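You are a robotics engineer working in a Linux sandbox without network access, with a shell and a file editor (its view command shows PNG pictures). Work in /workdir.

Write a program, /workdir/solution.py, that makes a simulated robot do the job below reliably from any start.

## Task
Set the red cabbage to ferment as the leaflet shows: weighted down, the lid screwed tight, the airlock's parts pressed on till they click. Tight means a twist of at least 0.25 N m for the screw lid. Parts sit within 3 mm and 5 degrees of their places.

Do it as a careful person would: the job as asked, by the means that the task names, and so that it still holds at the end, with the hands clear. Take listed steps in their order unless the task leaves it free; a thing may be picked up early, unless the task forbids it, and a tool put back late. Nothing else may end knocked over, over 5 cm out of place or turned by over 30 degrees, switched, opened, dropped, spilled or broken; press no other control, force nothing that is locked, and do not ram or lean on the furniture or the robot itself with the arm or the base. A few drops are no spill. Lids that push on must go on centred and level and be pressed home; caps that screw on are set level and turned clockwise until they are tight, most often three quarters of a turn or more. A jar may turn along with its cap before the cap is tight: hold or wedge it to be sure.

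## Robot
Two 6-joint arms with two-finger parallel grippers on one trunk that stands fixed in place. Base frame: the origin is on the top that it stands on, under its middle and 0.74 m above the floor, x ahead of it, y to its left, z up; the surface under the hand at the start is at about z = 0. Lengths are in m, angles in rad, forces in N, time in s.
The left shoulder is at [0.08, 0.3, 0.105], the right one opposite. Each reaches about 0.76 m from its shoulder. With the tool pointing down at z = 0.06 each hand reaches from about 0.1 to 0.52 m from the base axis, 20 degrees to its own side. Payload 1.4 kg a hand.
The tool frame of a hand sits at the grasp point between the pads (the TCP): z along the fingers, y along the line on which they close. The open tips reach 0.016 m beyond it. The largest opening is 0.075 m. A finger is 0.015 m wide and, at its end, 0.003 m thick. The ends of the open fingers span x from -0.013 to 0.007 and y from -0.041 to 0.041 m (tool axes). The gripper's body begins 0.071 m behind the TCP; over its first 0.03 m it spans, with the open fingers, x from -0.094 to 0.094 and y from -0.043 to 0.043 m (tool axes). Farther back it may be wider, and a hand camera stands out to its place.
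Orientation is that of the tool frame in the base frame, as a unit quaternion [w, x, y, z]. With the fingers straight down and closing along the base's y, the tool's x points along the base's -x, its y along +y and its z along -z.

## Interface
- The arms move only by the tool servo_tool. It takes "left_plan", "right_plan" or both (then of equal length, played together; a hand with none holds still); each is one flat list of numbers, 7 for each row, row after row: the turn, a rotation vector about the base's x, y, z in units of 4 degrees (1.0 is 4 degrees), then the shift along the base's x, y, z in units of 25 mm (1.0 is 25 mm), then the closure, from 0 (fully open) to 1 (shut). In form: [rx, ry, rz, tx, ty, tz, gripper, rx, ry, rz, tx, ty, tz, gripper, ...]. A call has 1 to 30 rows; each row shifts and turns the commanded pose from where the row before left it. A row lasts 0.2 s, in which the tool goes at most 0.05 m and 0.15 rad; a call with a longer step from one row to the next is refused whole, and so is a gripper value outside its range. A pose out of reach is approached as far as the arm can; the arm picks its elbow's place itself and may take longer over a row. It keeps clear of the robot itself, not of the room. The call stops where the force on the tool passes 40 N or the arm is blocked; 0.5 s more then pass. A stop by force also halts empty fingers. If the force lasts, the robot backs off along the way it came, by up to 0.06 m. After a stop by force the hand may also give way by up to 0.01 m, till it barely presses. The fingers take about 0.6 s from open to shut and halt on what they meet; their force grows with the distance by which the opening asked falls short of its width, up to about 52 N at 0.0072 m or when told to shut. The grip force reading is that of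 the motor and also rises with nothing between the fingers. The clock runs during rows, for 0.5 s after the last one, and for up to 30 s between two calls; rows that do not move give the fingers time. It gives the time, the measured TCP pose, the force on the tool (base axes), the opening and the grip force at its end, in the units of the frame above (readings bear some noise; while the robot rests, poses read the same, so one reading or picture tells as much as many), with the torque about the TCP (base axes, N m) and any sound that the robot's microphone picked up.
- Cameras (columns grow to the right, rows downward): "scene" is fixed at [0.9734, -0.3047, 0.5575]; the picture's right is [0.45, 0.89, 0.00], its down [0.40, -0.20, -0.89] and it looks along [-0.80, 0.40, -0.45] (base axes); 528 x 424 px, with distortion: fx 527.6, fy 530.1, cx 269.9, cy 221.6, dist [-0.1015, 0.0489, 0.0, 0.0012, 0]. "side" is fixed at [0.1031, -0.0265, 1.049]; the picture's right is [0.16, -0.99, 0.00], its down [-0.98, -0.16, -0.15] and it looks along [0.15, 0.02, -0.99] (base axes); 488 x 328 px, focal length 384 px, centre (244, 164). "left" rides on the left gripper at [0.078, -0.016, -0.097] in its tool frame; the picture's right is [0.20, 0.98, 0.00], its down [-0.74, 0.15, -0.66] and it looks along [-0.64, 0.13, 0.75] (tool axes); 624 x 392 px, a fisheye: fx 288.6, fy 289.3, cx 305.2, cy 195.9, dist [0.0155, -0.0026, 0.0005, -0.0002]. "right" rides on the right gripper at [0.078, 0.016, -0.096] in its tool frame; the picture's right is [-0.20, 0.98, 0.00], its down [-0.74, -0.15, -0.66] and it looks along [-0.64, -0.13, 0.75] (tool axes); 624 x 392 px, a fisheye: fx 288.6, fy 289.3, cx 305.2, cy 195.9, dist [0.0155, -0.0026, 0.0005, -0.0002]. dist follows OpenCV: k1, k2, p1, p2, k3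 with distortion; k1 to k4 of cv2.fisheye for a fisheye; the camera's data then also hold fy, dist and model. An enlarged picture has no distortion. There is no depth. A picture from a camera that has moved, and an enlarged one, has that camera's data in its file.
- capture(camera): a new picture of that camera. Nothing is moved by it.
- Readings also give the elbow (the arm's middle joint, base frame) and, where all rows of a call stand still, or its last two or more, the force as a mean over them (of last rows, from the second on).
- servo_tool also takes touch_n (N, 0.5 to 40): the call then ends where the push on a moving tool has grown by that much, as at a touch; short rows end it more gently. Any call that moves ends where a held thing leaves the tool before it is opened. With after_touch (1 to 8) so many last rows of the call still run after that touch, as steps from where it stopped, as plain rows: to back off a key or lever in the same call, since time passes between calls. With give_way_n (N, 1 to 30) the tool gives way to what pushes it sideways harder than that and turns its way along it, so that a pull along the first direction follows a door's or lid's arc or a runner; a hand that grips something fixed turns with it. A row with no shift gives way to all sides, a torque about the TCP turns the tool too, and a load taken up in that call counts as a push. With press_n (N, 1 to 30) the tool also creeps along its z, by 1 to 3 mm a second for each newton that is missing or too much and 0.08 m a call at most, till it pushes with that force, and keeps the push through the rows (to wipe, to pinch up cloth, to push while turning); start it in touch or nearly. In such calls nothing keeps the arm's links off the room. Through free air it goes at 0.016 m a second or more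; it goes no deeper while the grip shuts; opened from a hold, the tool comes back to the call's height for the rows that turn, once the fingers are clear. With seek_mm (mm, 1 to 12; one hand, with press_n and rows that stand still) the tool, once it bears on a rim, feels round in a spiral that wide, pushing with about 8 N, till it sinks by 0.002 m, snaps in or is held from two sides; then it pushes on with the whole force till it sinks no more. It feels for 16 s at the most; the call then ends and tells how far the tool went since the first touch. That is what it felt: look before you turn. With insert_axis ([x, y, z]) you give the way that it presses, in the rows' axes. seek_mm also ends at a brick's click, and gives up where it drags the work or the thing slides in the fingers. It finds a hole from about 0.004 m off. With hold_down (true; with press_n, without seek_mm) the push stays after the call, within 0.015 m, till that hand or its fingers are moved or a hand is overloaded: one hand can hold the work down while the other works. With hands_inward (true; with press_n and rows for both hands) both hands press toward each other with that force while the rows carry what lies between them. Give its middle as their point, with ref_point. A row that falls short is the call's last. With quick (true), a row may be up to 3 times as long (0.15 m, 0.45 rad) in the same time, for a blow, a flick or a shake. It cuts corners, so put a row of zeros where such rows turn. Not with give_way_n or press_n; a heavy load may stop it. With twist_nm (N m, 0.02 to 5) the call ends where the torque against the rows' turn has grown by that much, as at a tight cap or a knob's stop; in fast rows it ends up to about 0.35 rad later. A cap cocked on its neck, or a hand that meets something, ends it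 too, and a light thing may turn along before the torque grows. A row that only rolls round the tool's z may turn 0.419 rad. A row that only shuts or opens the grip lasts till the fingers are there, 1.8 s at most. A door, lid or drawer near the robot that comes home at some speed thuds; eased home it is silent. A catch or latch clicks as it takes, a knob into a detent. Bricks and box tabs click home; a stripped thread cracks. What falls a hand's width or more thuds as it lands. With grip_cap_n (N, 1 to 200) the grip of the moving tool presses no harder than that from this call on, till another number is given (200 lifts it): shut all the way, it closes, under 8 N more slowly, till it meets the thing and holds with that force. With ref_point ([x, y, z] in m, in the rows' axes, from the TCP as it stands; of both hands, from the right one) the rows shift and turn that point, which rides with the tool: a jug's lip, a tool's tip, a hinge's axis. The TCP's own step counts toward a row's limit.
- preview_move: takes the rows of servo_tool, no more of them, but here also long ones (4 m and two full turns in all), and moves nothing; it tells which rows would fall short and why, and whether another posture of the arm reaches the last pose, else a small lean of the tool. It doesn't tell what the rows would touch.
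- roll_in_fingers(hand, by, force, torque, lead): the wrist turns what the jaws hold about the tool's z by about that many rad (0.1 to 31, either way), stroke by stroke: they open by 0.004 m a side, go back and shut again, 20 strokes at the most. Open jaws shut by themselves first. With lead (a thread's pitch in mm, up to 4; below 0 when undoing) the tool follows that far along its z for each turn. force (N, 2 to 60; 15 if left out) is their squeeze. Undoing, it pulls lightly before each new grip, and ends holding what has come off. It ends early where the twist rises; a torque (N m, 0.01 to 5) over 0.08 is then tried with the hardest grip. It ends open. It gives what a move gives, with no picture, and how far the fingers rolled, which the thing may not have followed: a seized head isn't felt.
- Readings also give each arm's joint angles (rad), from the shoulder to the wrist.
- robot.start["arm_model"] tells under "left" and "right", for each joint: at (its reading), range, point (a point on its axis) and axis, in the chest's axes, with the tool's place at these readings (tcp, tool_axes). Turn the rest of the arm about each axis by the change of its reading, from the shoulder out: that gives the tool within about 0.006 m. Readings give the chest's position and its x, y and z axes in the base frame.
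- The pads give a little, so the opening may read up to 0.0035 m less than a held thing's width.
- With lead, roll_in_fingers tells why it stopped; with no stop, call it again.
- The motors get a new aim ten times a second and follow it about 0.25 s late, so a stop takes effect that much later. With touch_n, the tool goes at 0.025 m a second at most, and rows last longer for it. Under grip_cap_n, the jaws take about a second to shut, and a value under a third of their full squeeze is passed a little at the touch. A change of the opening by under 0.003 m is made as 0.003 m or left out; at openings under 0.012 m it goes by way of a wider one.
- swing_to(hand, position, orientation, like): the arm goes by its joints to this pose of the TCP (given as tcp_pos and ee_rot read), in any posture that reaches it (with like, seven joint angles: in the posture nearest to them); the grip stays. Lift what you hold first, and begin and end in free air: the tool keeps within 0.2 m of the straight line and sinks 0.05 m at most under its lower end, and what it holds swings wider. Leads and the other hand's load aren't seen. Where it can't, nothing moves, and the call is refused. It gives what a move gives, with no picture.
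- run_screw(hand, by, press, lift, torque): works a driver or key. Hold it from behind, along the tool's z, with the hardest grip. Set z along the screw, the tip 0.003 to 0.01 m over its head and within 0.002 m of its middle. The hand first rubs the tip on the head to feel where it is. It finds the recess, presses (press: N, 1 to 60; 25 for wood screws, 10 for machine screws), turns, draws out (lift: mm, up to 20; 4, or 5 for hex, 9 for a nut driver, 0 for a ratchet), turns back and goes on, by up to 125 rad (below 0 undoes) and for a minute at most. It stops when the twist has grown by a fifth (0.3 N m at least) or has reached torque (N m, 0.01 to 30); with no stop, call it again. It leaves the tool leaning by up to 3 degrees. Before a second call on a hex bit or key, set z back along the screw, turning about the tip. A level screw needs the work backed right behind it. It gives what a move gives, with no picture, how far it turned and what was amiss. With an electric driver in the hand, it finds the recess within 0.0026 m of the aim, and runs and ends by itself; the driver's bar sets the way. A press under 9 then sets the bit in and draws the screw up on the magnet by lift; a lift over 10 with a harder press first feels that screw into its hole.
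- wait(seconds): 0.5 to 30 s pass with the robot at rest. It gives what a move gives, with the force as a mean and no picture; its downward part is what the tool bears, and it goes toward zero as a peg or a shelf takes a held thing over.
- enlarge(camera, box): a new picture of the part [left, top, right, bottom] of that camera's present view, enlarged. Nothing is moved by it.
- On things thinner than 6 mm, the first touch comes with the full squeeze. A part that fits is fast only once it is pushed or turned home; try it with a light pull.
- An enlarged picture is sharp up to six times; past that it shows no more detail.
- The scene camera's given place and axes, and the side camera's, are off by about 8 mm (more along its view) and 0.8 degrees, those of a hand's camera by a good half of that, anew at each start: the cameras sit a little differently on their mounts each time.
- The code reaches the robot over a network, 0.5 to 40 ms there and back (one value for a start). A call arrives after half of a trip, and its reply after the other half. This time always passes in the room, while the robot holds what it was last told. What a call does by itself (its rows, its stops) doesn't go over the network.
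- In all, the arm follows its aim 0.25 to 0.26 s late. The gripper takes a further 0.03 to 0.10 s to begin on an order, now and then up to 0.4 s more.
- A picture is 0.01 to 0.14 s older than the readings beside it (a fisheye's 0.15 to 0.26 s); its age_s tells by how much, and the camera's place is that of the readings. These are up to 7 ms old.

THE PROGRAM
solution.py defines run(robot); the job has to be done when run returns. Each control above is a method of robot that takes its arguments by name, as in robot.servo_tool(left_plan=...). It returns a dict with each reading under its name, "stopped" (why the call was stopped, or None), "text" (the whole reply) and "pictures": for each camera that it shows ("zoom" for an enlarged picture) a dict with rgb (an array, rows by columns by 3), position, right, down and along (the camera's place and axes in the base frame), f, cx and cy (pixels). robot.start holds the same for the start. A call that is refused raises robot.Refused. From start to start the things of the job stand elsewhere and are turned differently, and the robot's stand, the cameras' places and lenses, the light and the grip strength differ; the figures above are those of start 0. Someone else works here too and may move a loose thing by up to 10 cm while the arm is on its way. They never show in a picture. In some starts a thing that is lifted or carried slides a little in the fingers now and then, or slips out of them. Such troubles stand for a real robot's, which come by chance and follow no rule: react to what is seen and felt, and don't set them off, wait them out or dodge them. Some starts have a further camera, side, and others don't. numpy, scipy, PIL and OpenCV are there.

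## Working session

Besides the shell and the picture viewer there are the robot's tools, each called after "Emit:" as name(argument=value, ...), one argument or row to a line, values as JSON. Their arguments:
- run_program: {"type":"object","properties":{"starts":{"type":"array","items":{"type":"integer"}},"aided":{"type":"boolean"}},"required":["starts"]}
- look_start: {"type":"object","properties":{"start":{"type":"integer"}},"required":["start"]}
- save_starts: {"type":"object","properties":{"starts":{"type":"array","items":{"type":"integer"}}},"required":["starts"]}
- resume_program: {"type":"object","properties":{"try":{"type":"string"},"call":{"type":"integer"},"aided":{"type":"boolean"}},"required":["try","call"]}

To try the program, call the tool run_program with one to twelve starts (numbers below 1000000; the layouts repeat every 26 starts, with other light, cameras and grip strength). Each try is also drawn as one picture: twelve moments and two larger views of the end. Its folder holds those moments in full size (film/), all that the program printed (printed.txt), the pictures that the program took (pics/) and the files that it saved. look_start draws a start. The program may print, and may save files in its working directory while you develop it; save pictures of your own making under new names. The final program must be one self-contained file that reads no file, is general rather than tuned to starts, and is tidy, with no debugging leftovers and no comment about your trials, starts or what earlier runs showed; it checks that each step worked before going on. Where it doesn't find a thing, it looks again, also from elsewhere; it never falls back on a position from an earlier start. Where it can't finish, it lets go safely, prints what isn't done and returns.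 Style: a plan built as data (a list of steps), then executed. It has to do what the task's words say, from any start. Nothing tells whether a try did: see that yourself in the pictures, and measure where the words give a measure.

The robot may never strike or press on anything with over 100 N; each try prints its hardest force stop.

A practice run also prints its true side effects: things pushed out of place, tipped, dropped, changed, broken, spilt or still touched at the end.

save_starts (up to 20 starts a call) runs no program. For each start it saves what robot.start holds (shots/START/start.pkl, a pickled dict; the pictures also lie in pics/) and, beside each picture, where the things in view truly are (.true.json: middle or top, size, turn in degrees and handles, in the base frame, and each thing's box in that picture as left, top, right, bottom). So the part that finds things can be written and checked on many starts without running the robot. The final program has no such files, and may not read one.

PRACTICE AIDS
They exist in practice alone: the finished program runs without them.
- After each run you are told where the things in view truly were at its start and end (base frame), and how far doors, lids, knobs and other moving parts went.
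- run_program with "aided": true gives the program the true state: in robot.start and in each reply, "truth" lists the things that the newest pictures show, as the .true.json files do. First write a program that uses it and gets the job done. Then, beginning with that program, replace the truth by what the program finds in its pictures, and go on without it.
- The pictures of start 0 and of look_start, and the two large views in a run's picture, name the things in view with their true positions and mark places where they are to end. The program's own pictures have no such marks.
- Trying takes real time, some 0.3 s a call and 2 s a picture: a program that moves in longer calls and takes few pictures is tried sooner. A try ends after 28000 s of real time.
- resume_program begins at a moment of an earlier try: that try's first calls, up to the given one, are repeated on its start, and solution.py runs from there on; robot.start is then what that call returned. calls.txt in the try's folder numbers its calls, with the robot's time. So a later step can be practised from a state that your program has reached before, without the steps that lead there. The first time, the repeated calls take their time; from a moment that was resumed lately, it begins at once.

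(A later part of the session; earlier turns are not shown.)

```bash
cd /workdir; cat src/e_pilot.py src/f_lookout.py
```

```text
# ---------------------------------------------------------------- moving among the things

@dataclass
class Route:
    lack: float          # of room along it
    heights: np.ndarray  # to which the tool rises at either end
    detour: np.ndarray   # of the joints halfway
    postures: list


class Pilot:
    """Takes the tools to true poses, clear of all that is known."""
    ROOM = 25 * MM   # a gap that is wide enough not to matter
    # Off the board other things may stand: direction (x, y), distance from the jar, and height.
    OUTSKIRTS = [(1, 0, 0.16, 0.06), (1, 0, 0.19, 0.13), (1, 0, 0.22, 0.27), (0, -1, 0.43, 0.12),
                 (0, 1, 0.52, 2.0)]

    def __init__(self, world):
        self.world = world

    def columns(self, but=()):
        """What stands in the way, as upright cylinders (x, y, radius, top)."""
        rows = [(0, 0, 2.0, BOARD_TOP), (0, 0, 0.06, 2.0)]
        rows += [(*arm.foot[:2], 0.052, 0.135) for arm in self.world.arms]
        rows += [(*place[:2], 33 * MM, BLOCK_TOP) for place in self.world.sockets.values()]
        for x, y, distance, top in self.OUTSKIRTS if self.world.middle else ():
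            rows.append((*self.world.middle.p[:2] + (distance + 3) * np.array([x, y]), 3, top))
        for part in self.world.known():
            if not part.holder and part not in but:
                lean = np.hypot(*part.pose.axis[:2])
                for radius, height in part.shape.shoulders:
                    x, y, z = part.pose.outer(height * UP)
                    rows.append((x, y, radius, z + radius * lean))
        return np.array(rows)

    def body(self, arm, joints, opening):
        """The arm as groups of spheres: fingers, hand, forearm and what it carries."""
        links = arm.links(joints)
        tool = links[-1].moved(self.world.error(arm, joints))
        groups = [*arm.spheres(tool, opening), beads(links[2].p, links[4].p, 0.045)]
        if part := self.world.load(arm):
            rims = surround(tool @ part.pose, part.shape.radius, 0, part.shape.height)
            groups.append(np.c_[rims, np.zeros(len(rims))])
        return groups, beads(links[1].p, links[2].p, 0.04)

    def gaps(self, arm, postures, opening, but=()):
        """For each posture, the gap between each group of spheres and each obstacle."""
        columns = self.columns(but)
        other = self.world.partner(arm)
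        groups, upper_arm = self.body(other, other.joints, other.opening)
        partner = np.vstack([*groups, upper_arm])
        table = []
        for joints in postures:
            groups, upper_arm = self.body(arm, joints, opening)
            row = [sphere_gap(groups[1], upper_arm)]
            for spheres in groups:
                row += [*(column_gaps(spheres, columns) - spheres[:, 3:]).min(axis=0)]
                row += [] if other in but else [sphere_gap(spheres, partner)]
            table.append(row)
        return np.array(table)

    def awkwardness(self, arm, tools, opening=FULL_OPENING, but=(), joint_room=0.2):
        """A cost for these tool poses: infinite where they are out of reach or would collide."""
        postures, rooms = zip(*(arm.solve(self.world.reading_for(arm, tool)) for tool in tools))
        if min(rooms) < 0:
            return np.inf
        gaps = self.gaps(arm, postures, opening, but).min(axis=0)
        if gaps.min() < -2 * MM:
            return np.inf
        return (np.maximum(0, 1 - np.r_[gaps / self.ROOM, min(rooms) / joint_room]) ** 2).sum()

    def obscurity(self, arm, tool, part):
        """The share of a part that other things hide from the camera of a hand in this pose."""
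        rim = surround(part.pose, part.shape.radius, 0.7 * part.shape.height, part.shape.height)
        rays = np.linspace(rim, (tool @ arm.mount).p, 20)[1:]
        return (column_gaps(rays, self.columns([part])) < 0).any(axis=(0, 2)).mean()

    def route(self, arm, goal, opening):
        """Postures that lead up, across and down to the goal, no higher or wider than is needed."""
        ends, rooms = zip(arm.solve(arm.reading), arm.solve(goal))
        if rooms[1] < -arm.LIMIT_MARGIN:
            raise Setback(f"the {arm.name} hand cannot reach that far")
        wanted = np.minimum(self.gaps(arm, ends, opening).min(axis=0) - MM, self.ROOM)

        def trial(heights, detour=np.zeros(6)):
            rise, fall = (arm.ascent(*end) for end in zip(ends, np.minimum(heights, 0.38)))
            across = arm.within_limits(bow(rise[-1], fall[-1], detour))
            postures = [*rise, *across[1:-1], *fall[::-1]]
            lack = np.maximum(wanted - self.gaps(arm, postures, opening).min(axis=0), 0)
            return Route(np.linalg.norm(lack), heights, detour, postures)

        random, level = np.random.default_rng(0), max(arm.reading.p[2], goal.p[2])
        best = None
        for number in range(150):
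            if number < 10:
                route = trial(np.full(2, level + 0.03 * number))
            else:
                route = trial(random.normal(best.heights, 0.04), random.normal(best.detour, 0.12))
            if not best or route.lack < best.lack:
                if route.lack < 8 * MM and not arm.reaches(route.postures[1:]):
                    route.lack += 8 * MM
                best = route if not best or route.lack < best.lack else best
            if best.lack <= 0.06 * MM * number:
                break
        if best.lack > 0.8 * self.ROOM:
            raise Setback(f"there is no free way for the {arm.name} hand")
        return best.postures

    def travel(self, arm, tool, opening=None):
        route = self.route(arm, self.world.reading_for(arm, tool), opening or arm.opening)
        if opening:
            arm.aim_opening(opening)
        arm.play([arm.links(joints)[-1] for joints in route[1:]], rest=2)
        if np.linalg.norm(arm.reading.p - arm.links(route[-1])[-1].p) > 30 * MM:
            raise Setback("the hand did not get there")

    def rise(self, arm, height):
        postures = arm.ascent(arm.solve(arm.reading)[0], arm.reading.p[2] + height)
        arm.play([arm.links(joints)[-1] for joints in postures[1:]], pace=9 * MM, rest=1)

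    def glide(self, arm, *tools, **options):
        return arm.play([self.world.reading_for(arm, tool) for tool in tools], **options)

    def settle(self, arm, tool, point=PADS, tolerance=0.7 * MM):
        """Works against the joints' friction until a point of the tool is where it should be."""
        for turn in range(6):
            now = self.world.tool(arm)
            place = now.outer(point)
            twist = np.r_[tool.outer(point) - place, now.twist_to(tool)[3:]]
            miss = np.linalg.norm(twist[:3] * [1, 1, 0.6])
            if miss > 4 * MM or np.linalg.norm(twist[3:]) > (1 + 0.3 * turn) * DEG:
                arm.play([arm.reading.moved(twist, place)], rest=1, pace=8 * MM)
            elif miss > tolerance:
                arm.nudge(twist[:3], place - now.p)
            else:
                return


def bow(a, b, detour):
    """Postures from a to b that start and end gently, and lie off the straight way by detour."""
    count = int((np.abs(b - a) + 2 * np.abs(detour)).max() / 0.055) + 2
    share = (1 - np.cos(np.linspace(0, np.pi, count)[:, None])) / 2
    return a + share * (b - a) + np.sin(np.pi * share) * detour


def beads(a, b, radius):
    return np.c_[np.linspace(a, b, 7), np.full(7, radius)]


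def column_gaps(points, columns):
    aside = np.linalg.norm(points[..., None, :2] - columns[:, :2], axis=-1) - columns[:, 2]
    above = points[..., 2:3] - columns[:, 3]
    return np.where((aside > 0) & (above > 0), np.hypot(aside, above), np.maximum(aside, above))


def sphere_gap(some, others):
    between = np.linalg.norm(some[:, None, :3] - others[:, :3], axis=2)
    return (between - some[:, 3:] - others[:, 3]).min()


def cheapest(cost, middle, stride, count):
    """The least cost, and its angle, among angles around a preferred one."""
    turns = stride * np.arange(-count, count + 1)
    return min((cost(middle + turn) + 0.2 * turn ** 2, middle + turn) for turn in turns)


# ---------------------------------------------------------------- looking

class Lookout:
    """Decides which pictures to take, and from where."""
    # x, y toward the arm's own side, z, tilt and roll in degrees
    STATIONS = [(0.22, 0.26, 0.21, 20, 35), (0.22, 0.32, 0.20, 20, 100), (0.26, 0.13, 0.23, 18, 70),
                (0.27, 0.15, 0.23, 18, -100), (0.22, 0.32, 0.20, 20, -70), (0.36, 0.28, 0.20, 18, 20),
                (0.245, 0.45, 0.22, 22, 0)]
    WIDE = np.array([(-0.68, 0, 1), (0.68, 0, 1), (0, -0.8, 1), (0, 0.25, 1)])

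    def __init__(self, world, pilot):
        self.world, self.pilot = world, pilot

    def close_up(self, arm, parts):
        points = [surround(self.world.pose(part), part.shape.radius + 16 * MM, -10 * MM,
                           part.shape.height + 10 * MM) for part in parts]
        return self.world.photograph(arm, np.vstack(points))

    def track(self, arm, view, part):
        """Sees a part in a view, also if it has slid or been pushed a little."""
        if self.world.observe(arm, view, part):
            return True
        before = self.world.covariance.copy()
        self.world.strain(arm)
        self.world.unsettle(part, 4 if part.holder else 7)
        if self.world.observe(arm, view, part, World.CLEAR_SUPPORT):
            return True
        self.world.covariance = before
        return False

    def locate(self, arm, part):
        if not self.track(arm, self.close_up(arm, [part]), part):
            self.world.forget(part)
            raise Setback(f"the {part.name} is not where it was")

    def watch(self, arm, part, base):
        """Looks at a part and its base. Gives those that were seen."""
        view = self.close_up(arm, [part, base])
        order = [part, base] if part.holder is arm else [base, part]
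        return {each for each in order if self.track(arm, view, each)}

    def watch_with_both(self, worker, part, base):
        onlooker = self.world.partner(worker)
        self.stand_by(onlooker)
        return self.watch(onlooker, part, base) | self.watch(worker, part, base)

    def scan(self, arm):
        """Takes a wide picture, and looks in it for the parts that are missing."""
        world = self.world
        view = world.photograph(arm, world.camera(arm).outer(self.WIDE))
        world.observe_fingers(arm, view)
        for part in world.known():
            if world.in_plain_view(arm, view, part):
                world.observe(arm, view, part, 0.55)
        surest_first = lambda part: (not part.kind.hue, -part.kind.plain, -part.shape.radius)
        for part in sorted(world.missing(), key=surest_first):
            pose = world.discover(arm, view, part)
            if pose:
                world.put(part, pose, spread(8 * MM, 0.4 * MM))
                if world.observe(arm, self.close_up(arm, [part]), part, World.CLEAR_SUPPORT):
                    world.welcome(part)
                else:
                    part.pose = None

    def station(self, arm, number):
        x, y, z, tilt, roll = self.STATIONS[number]
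        place = np.array([x, y * arm.side, z])
        roll = rot([0, 0, arm.side * roll * DEG])
        return Pose(place, attitude(arm.heading(place), tilt * DEG) @ roll)

    def stand_by(self, arm):
        """Takes the idle hand to where it sees the jar's top across the other hand's view."""
        jar = self.world.parts["jar"].pose.p

        def post(heading):
            place = jar + [-0.19 * np.cos(heading), -0.19 * np.sin(heading), 0.23]
            outward = rot(10 * DEG * np.cross(unit(place - arm.foot - place[2] * UP), UP))
            return Pose(place, outward @ attitude(heading, 24 * DEG))

        def cost(heading):
            return self.pilot.awkwardness(arm, [post(heading)])

        tool = self.world.tool(arm)
        nearest = post(np.arctan2(jar[1] - tool.p[1], jar[0] - tool.p[0]))
        if np.linalg.norm(tool.twist_to(nearest) * np.repeat([1, 0.2], 3)) > 40 * MM:
            _, heading = cheapest(cost, arm.heading(jar) - arm.side * 10 * DEG, 10 * DEG, 5)
            self.pilot.travel(arm, post(heading), FULL_OPENING)

    def make_way(self, arm, part):
        """Takes the idle hand to where it does not hinder the other one in fetching a part."""
        if np.linalg.norm(part.pose.p - arm.foot) < 0.3:
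            self.pilot.travel(arm, self.station(arm, -1))
        else:
            self.stand_by(arm)

    def search(self, first, needed):
        """Goes from station to station, beginning with this arm, while a needed part is missing."""
        if all(part.pose for part in needed):
            return
        for number in range(len(self.STATIONS)):
            for arm in (first, self.world.partner(first)):
                if not self.world.missing():
                    return
                station = self.station(arm, number)
                if self.pilot.awkwardness(arm, [station]) < 3:
                    self.pilot.travel(arm, station, None if self.world.load(arm) else FULL_OPENING)
                    self.scan(arm)
        for part in needed:
            if not part.pose:
                raise Setback(f"the {part.name} is nowhere to be seen")
```

```bash
cd /workdir; cat src/g_job.py
```

```text
# ---------------------------------------------------------------- handling a part

def hold_of(kind, spin, tilt, side):
    """The tool's pose in the frame of a part that it holds."""
    axes = attitude(spin, tilt)
    pads = kind.grip_height * MM * UP + side * kind.grip_side * MM * axes[:, 1]
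    return Pose(pads - axes @ PADS, axes)


@dataclass
class Grasp:
    taking: Pose    # the tool in the part's frame where the part waits
    putting: Pose   # the same where the part is to go


class Hands:
    """Takes parts and lets go of them."""

    def __init__(self, world, pilot, lookout):
        self.world, self.pilot, self.lookout = world, pilot, lookout

    def ways_to_take(self, arm, part, tilt, side):
        """The holds at this tilt in which the part can be taken, with their costs."""
        for turn in np.arange(-108, 109, 12) * DEG:
            hold = hold_of(part.kind, arm.heading(part.pose.p) + turn, tilt, side)
            tool = part.pose @ hold
            cost = self.pilot.awkwardness(arm, [tool, tool + 35 * MM * UP], part.opening(),
                                          [part, *self.world.arms])
            if cost < np.inf:
                repeats = sum(np.linalg.norm(rotvec(tool.R @ R.T)) < 0.35 for R in part.tried)
                cost += 3 * self.pilot.obscurity(arm, tool + 12 * MM * UP, part)
                yield cost + 3 * tilt + 0.2 * turn ** 2 + 0.3 * repeats ** 2, hold

    def way_to_put(self, arm, part, step, tilt, side):
        """The best hold at this tilt in which the part can be put in, with its cost."""
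        base = self.world.parts[step.base].pose
        ignored = [part, *self.world.arms, *self.world.assembly()]

        def cost(spin):
            tools = [hold_of(part.kind, spin + turn, tilt, side) + base.outer(height * MM * UP)
                     for height in (step.mouth + 24, step.seat)
                     for turn in {-step.sweep / 2, step.sweep / 2}]
            return self.pilot.awkwardness(arm, tools, part.opening(), ignored,
                                          0.3 if step.action == "press" else 0.15)

        least, spin = cheapest(cost, arm.heading(base.p), 15 * DEG, 1)
        return least, hold_of(part.kind, spin - step.sweep / 2, tilt, side)

    def choose_grasp(self, arm, part, step=None):
        """The best grasp for taking a part and, if a step is given, for putting it in."""
        options = []
        for tilt in np.arange(0, 61, 5) * DEG:
            for side in (-1, 1) if part.kind.grip_side else (0,):
                extra, putting = self.way_to_put(arm, part, step, tilt, side) if step else (0, None)
                if extra < np.inf:
                    options += [(cost + extra, Grasp(taking, putting))
                                for cost, taking in self.ways_to_take(arm, part, tilt, side)]
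            if len(options) > 45:
                break
        for _, grasp in sorted(options, key=lambda option: option[0]):
            nearest = part.pose @ grasp.taking + 6 * MM * unit(arm.foot - part.pose.p)
            joints = arm.solve(self.world.reading_for(arm, nearest))[0]
            if arm.reaches(arm.ascent(joints, nearest.p[2] + 40 * MM)[::-1]):
                return grasp
        return None

    def pick_up(self, arm, part, grasp):
        self.take(arm, part, grasp.taking)
        part.grasp, part.taken_from = grasp, self.world.pose(part)
        self.pilot.rise(arm, (40 if part.kind.rest else 15) * MM)

    def take(self, arm, part, hold):
        """Comes down on a part, looking at it on the way, and grips it."""
        hover = self.world.top_near(part) + 30 * MM - (part.pose @ hold).outer(PADS)[2]
        part.tried.append((part.pose @ hold).R)
        self.pilot.travel(arm, part.pose @ hold + hover * UP, part.opening())
        for heights in ((hover, 12 * MM), (12 * MM, MM)):
            expected = part.pose.p
            self.world.unsettle(part)
            self.lookout.locate(arm, part)
            if np.linalg.norm(part.pose.p - expected) > 12 * MM:
                raise Setback(f"the {part.name} has been moved")
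            tools = [part.pose @ hold + height * UP for height in heights]
            self.pilot.glide(arm, *tools, pace=10 * MM, rest=1)
        self.seize(arm, part, hold)

    def seize(self, arm, part, hold):
        """Shuts the fingers on a part, which brings it midway between them."""
        self.pilot.settle(arm, part.pose @ hold, tolerance=MM)
        arm.grip(part.kind.grip_force)
        width = part.kind.grip_width
        if not 0.6 * width < arm.opening / MM < width + 5:   # rubber gives in the grip
            arm.open(max(part.opening(), arm.opening + 8 * MM))
            self.world.forget(part)
            raise Setback(f"the fingers missed the {part.name}")
        held = self.world.tool(arm).inverse() @ part.pose
        aside = held.outer(hold.outer(PADS))[1]
        self.world.put(part, held + [0, -aside, 0], np.zeros((6, 6)), holder=arm)
        self.world.unsettle(part, 0.7)

    def let_go(self, part, pose, gap, base=None):
        """Opens the fingers; the part should come to rest in this pose."""
        part.holder.open(part.opening(gap))
        self.world.strain(part.holder)
        self.world.put(part, pose, World.DROP, base=base)

    def set_down(self, part):
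        """Sets a part down in the handiest of the places that parts have been taken from."""
        world, arm = self.world, part.holder
        options = []
        for other in world.parts.values():
            if other.taken_from and bool(other.kind.rest) == bool(part.kind.rest):
                place = np.r_[other.taken_from.p[:2], part.taken_from.p[2]]
                for turn in np.arange(0, 360, 20) * DEG:
                    pose = Pose(place, rot(turn * UP) @ part.taken_from.R)
                    tool = pose @ part.pose.inverse()
                    cost = self.pilot.awkwardness(arm, [tool + 5 * MM * UP, tool + 40 * MM * UP])
                    cost += 10 * abs(np.linalg.norm(place - arm.foot) - 0.28)
                    options.append((cost + 0.2 * arm.solve(tool)[0][5] ** 2, pose))
        _, pose = min(options, key=lambda option: option[0])
        tool = pose @ part.pose.inverse()
        self.pilot.travel(arm, tool + 40 * MM * UP)
        self.pilot.glide(arm, tool + 40 * MM * UP, tool + 3 * MM * UP, pace=8 * MM, rest=1)
        self.let_go(part, Pose(pose.p), 9)
        self.world.unsettle(part)
        self.pilot.rise(arm, 30 * MM)


# ---------------------------------------------------------------- the job

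class Job:
    ATTEMPTS = 7
    LEAD = 4.2 * MM                     # of the lid's thread
    TWIST = 0.4                         # N m, well over what counts as tight
    PUSHES = (10, 15, 19, 22, 25, 28)   # N, tried in turn on a push fit

    def __init__(self, robot):
        self.troubles = (Setback, robot.Refused)
        self.world = World([Arm(robot, "left"), Arm(robot, "right")])
        self.pilot = Pilot(self.world)
        self.lookout = Lookout(self.world, self.pilot)
        self.hands = Hands(self.world, self.pilot, self.lookout)
        self.worker = self.world.arms[0]

    def fetch(self, part, step):
        """Picks the part up, with the nearer hand if that one can."""
        for arm in sorted(self.world.arms, key=lambda a: np.linalg.norm(a.foot - part.pose.p)):
            self.worker = arm
            self.lookout.make_way(self.world.partner(arm), part)
            if grasp := self.hands.choose_grasp(arm, part, step):
                return self.hands.pick_up(arm, part, grasp)
            if grasp := self.hands.choose_grasp(arm, part):
                self.hands.pick_up(arm, part, grasp)
                self.hands.set_down(part)
                raise Setback(f"the {part.name} lay awkwardly and had to be moved first")
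        raise Setback(f"no hand reaches the {part.name}")

    def tool_for(self, part, base, height):
        """The tool's pose that holds the part upright at a height over the base's foot."""
        axes = part.grasp.putting.R
        axes = turn_onto(axes @ part.pose.axis, UP) @ axes
        return Pose(base.pose.outer(height * MM * UP) - axes @ part.pose.p, axes)

    def offer(self, part, base, step):
        """Brings the part right over its base."""
        world, arm = self.world, part.holder
        self.pilot.travel(arm, self.tool_for(part, base, step.mouth + 22))
        for height, doubt in ((step.mouth + 9, 1), (step.mouth + 2.5, 0.4)):
            world.unsettle(base, doubt)
            world.unsettle(part, doubt)
            seen = self.lookout.watch_with_both(arm, part, base)
            if base not in seen:
                world.forget(base)
            if len(seen) < 2:
                raise Setback(f"the {part.name} is not seen over the {base.name}")
            self.pilot.settle(arm, self.tool_for(part, base, height), part.pose.p, 2 * doubt * MM)
        arm.heard = ""

    def placing(self, part, base):
        """A part's height over its base's foot and offset from its axis (mm), and its lean."""
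        pose = self.world.pose(part)
        x, y, z = base.pose.inner(pose.p) / MM
        return z, np.hypot(x, y), angle_between(pose.axis, UP)

    def is_in(self, part, base, step):
        height, offset, lean = self.placing(part, base)
        highest = max(step.mouth - 3.2, step.seat + step.fall + 2.5)
        return step.seat - 8 < height < highest and offset < 5 and lean < 12 * DEG

    def lower(self, part, base, height):
        way = self.placing(part, base)[0] - height
        if way > 0.5:
            tool = self.world.tool(part.holder) + -way * MM * UP
            self.pilot.glide(part.holder, tool, pace=4 * MM, rest=1)

    def glance(self, part, base):
        """Has both hands see how a part sits on its base."""
        if part.holder:
            self.world.strain(part.holder)
            self.world.unsettle(part)
        self.world.unsettle(base, 0.4)
        return self.lookout.watch_with_both(self.worker, part, base)

    def insert(self, part, base, step):
        """Lowers the part as far as it goes freely, making sure that it has cleared the rim."""
        lowest = step.seat + step.fall
        self.lower(part, base, max(step.mouth - 9, lowest))
        self.glance(part, base)
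        if not self.is_in(part, base, step):
            if step.action == "press":   # a keyed part is offered at another turn next time
                part.grasp.putting = Pose(R=rot(step.sweep / 3 * UP)) @ part.grasp.putting
            raise Setback(f"the {part.name} is caught on the {base.name}")
        self.lower(part, base, lowest)

    def leave(self, part, base, height, gap):
        self.hands.let_go(part, Pose(base.pose.outer(height * MM * UP)), gap, base)

    def lay(self, part, base, step):
        """Leaves the part on its seat and takes the hand up clear of it."""
        world, arm = self.world, part.holder
        self.leave(part, base, step.seat, step.ease)
        self.pilot.rise(arm, world.top_near(part) + 28 * MM - world.tool(arm).p[2])

    def bear_down(self, part, forces, turn=0.0):
        """Pushes on a part with each force in turn, twisting it on each time, until it clicks."""
        world, arm = self.world, part.holder
        tool, pivot, asked = world.tool(arm), world.pose(part).p, arm.reading
        for force in forces:
            turned = tool.moved(np.r_[0, 0, 0, turn * UP], pivot)
            reading = world.reading_for(arm, turned)
            if arm.has_heard_click() or arm.force > 30 or arm.solve(reading)[1] < 0:
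                break
            tool, start, asked = turned, asked, arm.bearing_down(reading, force)
            arm.play([asked], start=start, pace=8 * MM, rest=1)
            tool.p[2] = min(tool.p[2], world.tool(arm).p[2] + force * arm.GIVE)
        arm.play([world.reading_for(arm, tool)], start=asked, pace=15 * MM)

    def press(self, part, base, step):
        """Pushes the part home. One that goes down without a click is twisted until it takes."""
        self.bear_down(part, self.PUSHES)
        if step.sweep and not part.holder.has_heard_click():
            self.bear_down(part, [8] * 9, step.sweep / 9)
        if not part.holder.has_heard_click():
            raise Setback(f"the {part.name} has not clicked")
        self.lay(part, base, step)

    def swing(self, arm, pivot, angle, lead=0.0):
        """Poses, as the motors read them, that swing the tool about an upright axis."""
        tool, count = self.world.tool(arm), int(abs(angle) / (6.5 * DEG)) + 2
        screw = np.r_[lead / (2 * np.pi) * UP, UP]
        return [self.world.reading_for(arm, tool.moved(turn * screw, pivot))
                for turn in np.linspace(0, angle, count)]

    def screw(self, part, base, step):
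        """Turns the lid clockwise until it is tight. Bearing down on it keeps the jar still."""
        arm, world = part.holder, self.world
        for force in np.linspace(7, 20, 16):
            pivot = world.pose(part).outer(part.kind.grip_height * MM * UP)
            free = self.swing(arm, pivot, step.sweep, self.LEAD)
            loaded = [arm.bearing_down(pose, force) for pose in free]
            arm.play(loaded[:1], start=free[0], pace=15 * MM)
            if arm.play(loaded[1:], start=loaded[0], twist_nm=self.TWIST)["stopped"]:
                return self.lay(part, base, step)
            arm.play(free[-1:], start=loaded[-1], pace=20 * MM)
            self.leave(part, base, self.placing(part, base)[0], 9)
            self.glance(part, base)
            back = self.swing(arm, part.pose.p, -step.sweep)
            arm.play([pose + 2 * MM * UP for pose in back], rest=1)
            self.lookout.watch(arm, part, base)
            self.hands.seize(arm, part, part.grasp.putting)
        raise Setback(f"the {part.name} does not get tight")

    def is_seated(self, part, base, step):
        if part not in self.glance(part, base):
            self.world.loosen([part], 16 * World.DROP)
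            if part not in self.glance(part, base):
                part.fitted = False
                self.world.forget(part)
                raise Setback(f"the {part.name} is not seen on the {base.name}")
        height, offset, lean = self.placing(part, base)
        proud = height + part.shape.radius / MM * np.sin(lean) - step.seat
        return proud < max(3.5, 0.6 * step.fall) and offset < 5

    def recover(self, part, base, step):
        """After a setback, lets go of a part that is in its base, and notices one that slipped."""
        part.holder.play([], rest=2)
        slipped = part.holder.opening < 3 * MM
        over = base.pose and self.placing(part, base)[1] < 15
        if over and (slipped or self.is_in(part, base, step)):
            self.lay(part, base, step)
        elif slipped:
            self.world.forget(part)

    def carry_out(self, step):
        """Takes a step from whatever state it is in to its end."""
        part, base = self.world.parts[step.part], self.world.parts[step.base]
        if part.holder:
            self.recover(part, base, step)
        self.lookout.search(self.worker, [part, base])
        if part.fitted:
            if self.is_seated(part, base, step) and step.action == "lay":
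                return
            self.hands.take(self.worker, part, part.grasp.putting)
        elif not part.holder:
            self.fetch(part, step)
        if not self.is_in(part, base, step):
            self.offer(part, base, step)
        self.insert(part, base, step)
        getattr(self, step.action)(part, base, step)
        if not self.is_seated(part, base, step):
            raise Setback(f"the {part.name} sits askew on the {base.name}")

    def achieve(self, step):
        for _ in range(self.ATTEMPTS):
            try:
                self.carry_out(step)
                return True
            except self.troubles as trouble:
                print(f"Setback with the {step.part}: {trouble}")
        return False

    def retire(self, arm):
        """Sets down what the hand still holds and takes it clear."""
        try:
            if part := self.world.load(arm):
                self.hands.set_down(part)
            self.pilot.travel(arm, self.lookout.station(arm, 0))
        except self.troubles as trouble:
            print(f"The {arm.name} hand could not withdraw: {trouble}")

    def work(self, plan):
        left = list(plan)
        while left and self.achieve(left[0]):
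            left.pop(0)
        for arm in (self.worker, self.world.partner(self.worker)):
            self.retire(arm)
        print("Not done: " + ", ".join(step.part for step in left) if left else "Done.")


def run(robot):
    Job(robot).work(PLAN)
```

```bash
cd /workdir; cat dev/tail.py dev/x.py dev/common.py; cat sm.sh lg.sh tl.sh; ls runs | tail -30
```

```text
# ================================================================ development only
import pickle, time, traceback, os, base64
np.set_printoptions(precision=1, suppress=True, linewidth=220)
TRUE = {'jar': 'red cabbage jar', 'plate': 'press plate', 'weight': 'stoneware weight', 'gasket': 'silicone gasket', 'lid': 'screw lid', 'ring': 'month ring', 'bung': 'rubber bung', 'cup': 'airlock cup', 'float': 'airlock float', 'cap': 'airlock cap'}
T0 = time.time()
class Spy:
    def __init__(s, robot):
        s.r, s.start, s.Refused, s.n, s.truth, s.calls, s.job, s.states = robot, robot.start, robot.Refused, 0, None, [], None, {}
    def __getattr__(s, name):
        def call(**k):
            s.n += 1
            r = getattr(s.r, name)(**k)
            if r.get('truth'): s.truth = r['truth']
            s.calls.append((s.n, name, k, {a: b for a, b in r.items() if a != 'pictures'}))
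            if name == 'enlarge':
                s.pic = r['pictures']['zoom']
            elif name == 'servo_tool':
                h = 'left' if 'left_plan' in k else 'right'; rows = np.reshape(k[h + '_plan'], (-1, 7))
                extra = [l for l in r['text'].split('\n') if l and not l.startswith(('left_', 'right_', 'chest', 'clock', 'left joints', 'right joints'))]
                print(f"  #{s.n} t{r['clock']:.0f}/{time.time() - T0:.0f} {h[0]} n{len(rows)} d{rows[:, 3:6].sum(0) * 25} r{rows[:, :3].sum(0) * 4} -> {np.array(r[h + '_tcp_pos']) * 1e3} w{r[h + '_width'] * 1e3:.1f}/{r[h + '_finger_force']:.0f} F{np.array(r[h + '_wrist_force'])} T{r[h + '_torque']}", {a: b for a, b in k.items() if 'plan' not in a} or '', r['stopped'] or '', extra or '')
            else:
                print(f'  #{s.n}', name, r['text'][:90] if name == 'preview_move' else k, r['stopped'])
            return r
        return call
def snapshot(job):
    w = job.world; nm = lambda x: x.name if x else None
    return pickle.dumps(dict(state=w.state, cov=w.covariance.astype('f8'), last=w.last_joints, sockets={p.name: v for p, v in w.sockets.items()}, sur=w.middle and w.middle.p, worker=job.worker.name, homes={n: (p.taken_from.p, p.taken_from.R) for n, p in w.parts.items() if p.taken_from},
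        parts={n: (p.pose and (p.pose.p, p.pose.R), nm(p.holder), p.fitted) for n, p in w.parts.items()},
        grasps={n: ('', p.grasp.taking.p, p.grasp.taking.R, p.grasp.putting.p, p.grasp.putting.R) for n, p in w.parts.items() if p.grasp and p.grasp.putting},
        arms={a.name: dict(closure=a.closure) for a in w.arms}))
def restore(job, blob):
    d = pickle.loads(blob); w = job.world; A = {a.name: a for a in w.arms}
    w.state, w.covariance, w.last_joints = d['state'], d['cov'], d['last']; job.worker = A[d.get('worker', 'left')]
    w.middle = None if d['sur'] is None or not len(d['sur']) else Pose(d['sur']) if len(d['sur']) == 3 else Pose([d['sur'][3][0], d['sur'][0][1], .012])
    for n, h in d.get('homes', {}).items(): w.parts[n].taken_from = Pose(*h)
    w.sockets = {w.parts[n]: v for n, v in d['sockets'].items()}
    for n, (pose, h, f) in d['parts'].items():
        p = w.parts[n]; p.pose, p.holder, p.fitted = pose and Pose(*pose), A.get(h), f
    for n, g in d.get('grasps', {}).items(): w.parts[n].grasp = Grasp(Pose(g[1], g[2]), Pose(*g[3:]) if len(g) > 4 else Pose(R=g[3]))
    for n, a in d['arms'].items(): A[n].closure = a['closure']
def instrument(job, spy):
    w = job.world; spy.job = job; cur = {}
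    def flush():
        if cur.get('im') is not None: cv2.imwrite('ov_%03d.jpg' % cur['n'], cur['im'][::-1, ::-1], [1, 88])
    op = w.photograph
    def photograph(arm, pts):
        flush(); v = op(arm, pts); v.n = spy.n; v.ov = np.ascontiguousarray(spy.pic['rgb'][..., ::-1]); cur.update(n=spy.n, im=v.ov)
        pickle.dump((snapshot(job), arm.name, {a.name: (a.reading.p, a.reading.R, a.joints, a.opening) for a in w.arms}, spy.pic, spy.truth), open('pic_%03d.pkl' % spy.n, 'wb'))
        return v
    w.photograph = photograph
    oc, oo = w.compare, w.observe
    def compare(arm, view, part):
        r = oc(arm, view, part); cur['m'] = r
        if r[0].support > 0 and cur.get('draw'):
            seen = (w.camera(arm).inverse() @ w.pose(part)).moved(r[0].twist)
            for u in view.project(view.outline(part.shape, seen, w.screens(arm, part), 9)[0]): cv2.circle(view.ov, tuple(int(x * 8) for x in u), 7, (0, 255, 0) if r[0].support > .33 else (0, 0, 255), -1, cv2.LINE_AA, 3)
        return r
    def observe(arm, view, part, *a, **k):
        cur['draw'] = 1; ok = oo(arm, view, part, *a, **k); cur['draw'] = 0; m, _, doubt = cur['m']; P = w.pose(part); c = P.outer(part.shape.height / 2 * UP); msg = ''
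        T = [t for t in spy.truth or [] if t['name'] == TRUE[part.name.split()[0]]]
        if T:
            t = min(T, key=lambda t: np.linalg.norm(c - t['centre'])); msg = f"err{(c - t['centre']) * 1e3} truetilt {t['tilt']} yaw {t.get('yaw')}"
        print(f"    @{view.n} {arm.name[0]} {part.name} {'ok' if ok else 'MISS'} s{m.support:.2f} x{m.twist @ np.linalg.solve(doubt, m.twist):.0f} tw{m.twist[:3] * 1e3}{m.twist[3:] / DEG} at{P.p * 1e3} lean{P.axis[:2] / DEG} {msg}")
        return ok
    w.compare, w.observe = compare, observe
    of = w.observe_fingers
    def fingers(arm, view):
        ok = of(arm, view); print(f'    @{view.n} fingers', ok, w.state[w.at[arm.name, 'mount']][:3] * 1e3); return ok
    w.observe_fingers = fingers
    def wrap(owner, name):
        f = getattr(owner, name)
        def g(*a, **k):
            open('state_%03d.pkl' % spy.n, 'wb').write(snapshot(job))
            print(f'== {name} after #{spy.n}', getattr(a[0], 'name', getattr(a[0], 'part', '')) if a else '', 'cpu %.0f' % time.process_time())
            try: r = f(*a, **k)
            except Setback as e:
                print('!! SETBACK in', name, e); raise
            if name == 'is_seated': print('   SEAT', a[0].name, r, np.array(job.placing(*a[:2])) / [1, 1, DEG] - [a[2].seat, 0, 0])
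            if isinstance(r, Grasp): print('   grasp', a[0].name, 'tilt %.0f' % (angle_between(r.taking.axis, -UP) / DEG), 'spin %.0f' % (np.arctan2(r.taking.axis[1], r.taking.axis[0]) / DEG))
            return r
        setattr(owner, name, g)
    for n in WRAP:
        for o in (job, job.hands):
            if hasattr(o, n): wrap(o, n)
    return flush
WRAP = ['carry_out', 'choose_grasp', 'take', 'offer', 'insert', 'lay', 'press', 'screw', 'is_seated', 'recover', 'retire', 'set_down', 'turn_over']
RESUME = None
def experiment(job, spy): 
    if hasattr(job, 'work'): return job.work(PLAN)
    for step in PLAN:
        if not job.world.parts[step.part].fitted: job.carry_out(step)
def run(robot):
    global RESUME
    spy = Spy(robot)
    if isinstance(RESUME, list):
        RESUME = min(RESUME, key=lambda c: abs(next(r['clock'] for n, _, _, r in pickle.load(open(f'/workdir/runs/{c[0]}/calls.pkl', 'rb'))[::-1] if n <= c[1] and 'clock' in r) - robot.wait(seconds=0.5)['clock']))
    if RESUME:
        first = pickle.load(open(f'/workdir/runs/{RESUME[0]}/first.pkl', 'rb')); spy.start = first
    pickle.dump(spy.start, open('first.pkl', 'wb'))
    job = Job(spy)
    if RESUME:
        restore(job, open(f'/workdir/runs/{RESUME[0]}/state_%03d.pkl' % RESUME[1], 'rb').read()); spy.n = RESUME[1]
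        r = spy.wait(seconds=0.5)
        for a in job.world.arms: a.note(r)
    flush = instrument(job, spy)
    try: experiment(job, spy)
    except Exception: print(traceback.format_exc()[-900:])
    finally:
        flush(); pickle.dump(spy.calls, open('calls.pkl', 'wb')); print('-' * 2500)
RESUME=[('019_start21',338),('019_start15',288)]
def experiment(job, spy):
    w=job.world; part=w.parts['bung']; base=w.parts['lid']; arm=job.worker; step=PLAN[6]
    def tell(tag):
        T={t['name'][-4:].strip():t for t in spy.truth}; P=w.pose(part)
        print('   T',tag,'z',round(T['bung']['centre'][2]*1e3),'rel',(T['bung']['yaw']-T['lid']['yaw'])%90,'t',T['bung']['tilt'],T['lid']['tilt'], base.pose.inner(P.p)*1e3, P.axis[:2]/DEG)
    put=part.grasp.putting
    for turn in (0,0,0,-14,-14,-14,20,20,20):
        part.grasp.putting=Pose(R=rot([0,0,turn*DEG]))@put
        job.pilot.settle(arm, job.tool_for(part, base, step.mouth+4), part.pose.p, 2*MM)
        job.glance(part, base)
        job.pilot.settle(arm, job.tool_for(part, base, step.mouth+2), part.pose.p, .8*MM); tell('OVER')
        job.lower(part, base, step.mouth-7); tell('pre')
        job.glance(part, base); tell('IN')
        job.pilot.rise(arm, 10*MM)
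        job.glance(part, base)
import sys,pickle,time,glob,os; sys.path[:0]=['/workdir','/workdir/dev']
exec(''.join(open(f).read() for f in sorted(glob.glob('/workdir/src/*.py'))+['/workdir/dev/tail.py']))
class Rb:
    Refused=KeyError
    def preview_move(s,**k): return dict(text="")
def load(run):
    rb=Rb(); rb.start=pickle.load(open(f'/workdir/runs/{run}/first.pkl','rb')); return rb,Job(rb)
def at_pic(run,n,rb,J):
    snap,hand,arms,pic,truth=pickle.load(open(f'/workdir/runs/{run}/pic_%03d.pkl'%n,'rb')); restore(J,snap)
    for a in J.world.arms:
        p,R,a.joints,a.opening=arms[a.name]; a.reading=Pose(p,R)
    return [a for a in J.world.arms if a.name==hand][0],View(pic),pic,truth
def plot(series,w=380,h=380,lim=None):
    im=np.full((h,w,3),255,np.uint8); cv2.line(im,(w//2,0),(w//2,h),(200,)*3); cv2.line(im,(0,h//2),(w,h//2),(200,)*3); cv2.line(im,(0,h),(w,0),(200,)*3)
    for (x,y),c in series:
        for a,b in zip(x,y): cv2.circle(im,(int(w/2+a/lim*w/2),int(h/2-b/lim*h/2)),2,c,-1)
    return im
def at_state(run,n):
    rb,J=load(run); restore(J,open(f'/workdir/runs/{run}/state_%03d.pkl'%n,'rb').read())
    rep=[r for k,name,_,r in pickle.load(open(f'/workdir/runs/{run}/calls.pkl','rb')) if k<=n and name=='servo_tool']
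    for a in J.world.arms:
        if rep: a.note(rep[-1])
    return J
def explain(J,arm,postures,opening,ends=None):
    cols=J.pilot.columns(); G=J.pilot.gaps(arm,postures,opening); n=len(cols)+1
    for i in np.argsort(G.min(0))[:5]:
        nm='self' if i==0 else f"{['fingers','hand','forearm','load'][(i-1)//n]} vs "+('partner' if (i-1)%n==n-1 else str(cols[(i-1)%n]*1e3))
        print('   ',nm,(G[:,i]*1e3).round().astype(int)[[0,G[:,i].argmin(),-1]],'at',G[:,i].argmin(),'/',len(G))
def routes(J,arm,tool,opening):
    goal=J.world.reading_for(arm,tool); ends=[arm.within_limits(arm.solve(p)[0]) for p in (arm.reading,goal)]
    print('from',arm.reading.p*1e3,'to',goal.p*1e3,'rooms',[round(arm.solve(p)[1],2) for p in (arm.reading,goal)])
    for h in (0,.12,.3):
        rise,fall=(arm.ascent(j,min(max(arm.reading.p[2],goal.p[2])+h,.38)) for j in ends)
        route=rise[:-1]+list(np.linspace(rise[-1],fall[-1],20))+fall[-2::-1]; print(' h',h,len(rise),len(fall)); explain(J,arm,route,opening)
#!/bin/bash
# summary of setbacks per run prefix
for d in /workdir/runs/$1*; do echo -n "--- $(basename $d) $(grep -E '^  #[0-9]+ t' $d/printed.txt | tail -1 | cut -c1-17) "; awk '{ if (match($0,/[#@][0-9]+/)) n=substr($0,RSTART+1,RLENGTH-1)+0; if ($0 ~ /^== carry_out/) printf "%s@%d ", substr($5,1,4), n; if ($0 ~ /SETBACK in carry_out/) {sub(/!! SETBACK in carry_out /,""); print "\n   !!" n, $0}; if ($0 ~ /heard: (thud|crack)/) printf "[THUD%d] ", n; if ($0 ~ /Error|Not done|Refused|^Done|could not withdraw/) print $0 }' $d/printed.txt | cut -c1-220; done
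#!/bin/bash
# lg.sh run from to [grep]
awk -v a=$2 -v b=$3 '{ if (match($0,/[#@][0-9]+/)) n=substr($0,RSTART+1,RLENGTH-1)+0; if (n>=a && n<=b) print }' /workdir/runs/$1/printed.txt | grep -E "${4:-.}" | sed 's/  */ /g; s/\[ /[/g; s/ \]/]/g; s/truetilt/tt/; s/ t[0-9]*\/[0-9]*//; s/ T\[[^]]*\]//; s/\[.stops so far[^]]*\]//; s/ yaw.*//; s/tw\[[^]]*\]\[[^]]*\]//; s/..head pan.*//' | grep -v 'every row is in' | cut -c1-${W:-260}
#!/bin/bash
grep -E '^  #|^   T|Error|SETB' /workdir/runs/$1/printed.txt | sed -E "s/ t[0-9]+\/[0-9]+//; s/T\[[^]]*\]//; s/ r\[[^]]*\]//; s/  */ /g; s/, 'stops so far[^']*'//; s/\['stops so far[^']*'\]//" | awk '/^ T/{printf "%s", $0; next}{printf "\n%s", $0}' | sed -E "s/[(')]//g; s/0\.([0-9]{3})/\1/g; s/,//g" | cut -c1-${W:-200}
016_start6
016_start7
016_start9
017_start7
018_start3
019_start11
019_start12
019_start15
019_start17
019_start18
019_start2
019_start21
019_start22
019_start3
019_start8
020_start21
021_start15
022_start21
023_start21
024_start15
025_start28
025_start29
025_start34
025_start36
025_start37
025_start38
025_start41
025_start44
025_start47
025_start48
```

```bash
cd /workdir; ./sm.sh 025 | cut -c1-200
```

```text
--- 025_start28   #514 t596/1533  plat@0 weig@47 weig@79 gask@109 
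   !!134 the gasket is caught on the jar
gask@134 
   !!153 the gasket sits askew on the jar
gask@153 lid@170 
   !!184 stopped in row 9 (right hand): the held thing left the tool; the commanded pose is now the measured one
lid@184 
   !!203 stopped in row 5 (right hand): the held thing left the tool; the commanded pose is now the measured one
lid@203 ring@323 bung@351 cup@394 floa@432 cap@463 
   !!489 the cap is caught on the cup
cap@489 Done.
--- 025_start29   #713 t1046/1971 plat@0 
   !!30 the plate has been moved
plat@30 weig@57 weig@87 gask@115 
   !!138 the gasket is caught on the jar
gask@138 lid@157 ring@275 
   !!303 the ring lay awkwardly and had to be moved first
ring@303 bung@334 cup@379 floa@413 [THUD428] 
   !!428 stopped in row 12 (right hand): the held thing left the tool; the commanded pose is now the measured one
floa@428 
   !!475 the float is nowhere to be seen
floa@475 
   !!521 the float is nowhere to be seen
floa@521 
   !!567 the float is nowhere to be seen
floa@567 
   !!614 the float is nowhere to be seen
floa@614 
   !!661 the float is nowhere to be seen
floa@661 
   !!709 the float is nowhere to be seen
Not done: float, cap
--- 025_start34   #428 t540/1326  plat@0 weig@65 weig@93 gask@124 lid@152 ring@262 bung@295 cup@330 floa@362 cap@391 Done.
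--- 025_start36   #447 t542/1295  plat@0 weig@59 weig@92 gask@123 lid@148 ring@260 
   !!266 the ring is not where it was
ring@266 bung@299 cup@346 floa@378 cap@408 Done.
--- 025_start37   #504 t585/1569  plat@0 weig@50 weig@80 gask@108 
   !!129 the gasket is caught on the jar
gask@129 
   !!146 the gasket is caught on the jar
gask@146 
   !!160 the gasket is caught on the jar
gask@160 lid@177 ring@292 bung@327 
   !!356 the bung is caught on the lid
bung@356 cup@393 floa@427 cap@468 Done.
--- 025_start38   #484 t651/1556  plat@0 
   !!2 stopped in row 8 (left hand): the arm was blocked; the commanded pose is now the measured one
plat@2 
   !!4 stopped in row 1 (left hand): the arm was blocked; the commanded pose is now the measured one
plat@4 weig@60 weig@87 gask@118 lid@143 ring@253 
   !!274 the ring lay awkwardly and had to be moved first
ring@274 bung@304 cup@344 floa@376 cap@404 
   !!409 the cap is not where it was
cap@409 
   !!430 the cap is not seen over the cup
cap@430 
   !!439 the cap is not seen over the cup
cap@439 
   !!448 the cap is not seen over the cup
cap@448 
   !!457 the cap is not seen over the cup
cap@457 
   !!466 the cap is not seen over the cup
cap@466 
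   !!475 the cap is not seen over the cup
Not done: cap
--- 025_start41   #387 t474/1062  plat@0 weig@54 weig@83 gask@111 lid@138 ring@256 [THUD270] 
   !!270 stopped in row 14 (left hand): the held thing left the tool; the commanded pose is now the measured one
ring@270 
   !!275 the ring is not seen over the lid
ring@275 
   !!285 the ring is not where it was
ring@285 
   !!312 the ring is not where it was
ring@312 
   !!329 the ring is not where it was
ring@329 
   !!356 the ring is not where it was
ring@356 
   !!383 the ring is not where it was
Not done: ring, bung, cup, float, cap
--- 025_start44   #484 t554/1434  plat@0 
   !!25 the plate is not where it was
plat@25 weig@61 weig@94 gask@121 
   !!146 the gasket is caught on the jar
gask@146 
   !!168 the gasket sits askew on the jar
gask@168 lid@184 ring@306 bung@338 cup@386 floa@415 cap@445 Done.
--- 025_start47   #446 t526/1314  plat@0 weig@61 weig@88 gask@116 lid@141 
   !!166 the lid is caught on the jar
lid@166 ring@275 bung@305 cup@340 floa@379 cap@406 Done.
--- 025_start48   #437 t514/1328  plat@0 weig@53 weig@83 gask@110 
   !!131 the gasket is caught on the jar
gask@131 lid@148 ring@256 bung@292 cup@328 floa@369 cap@400 Done.
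```

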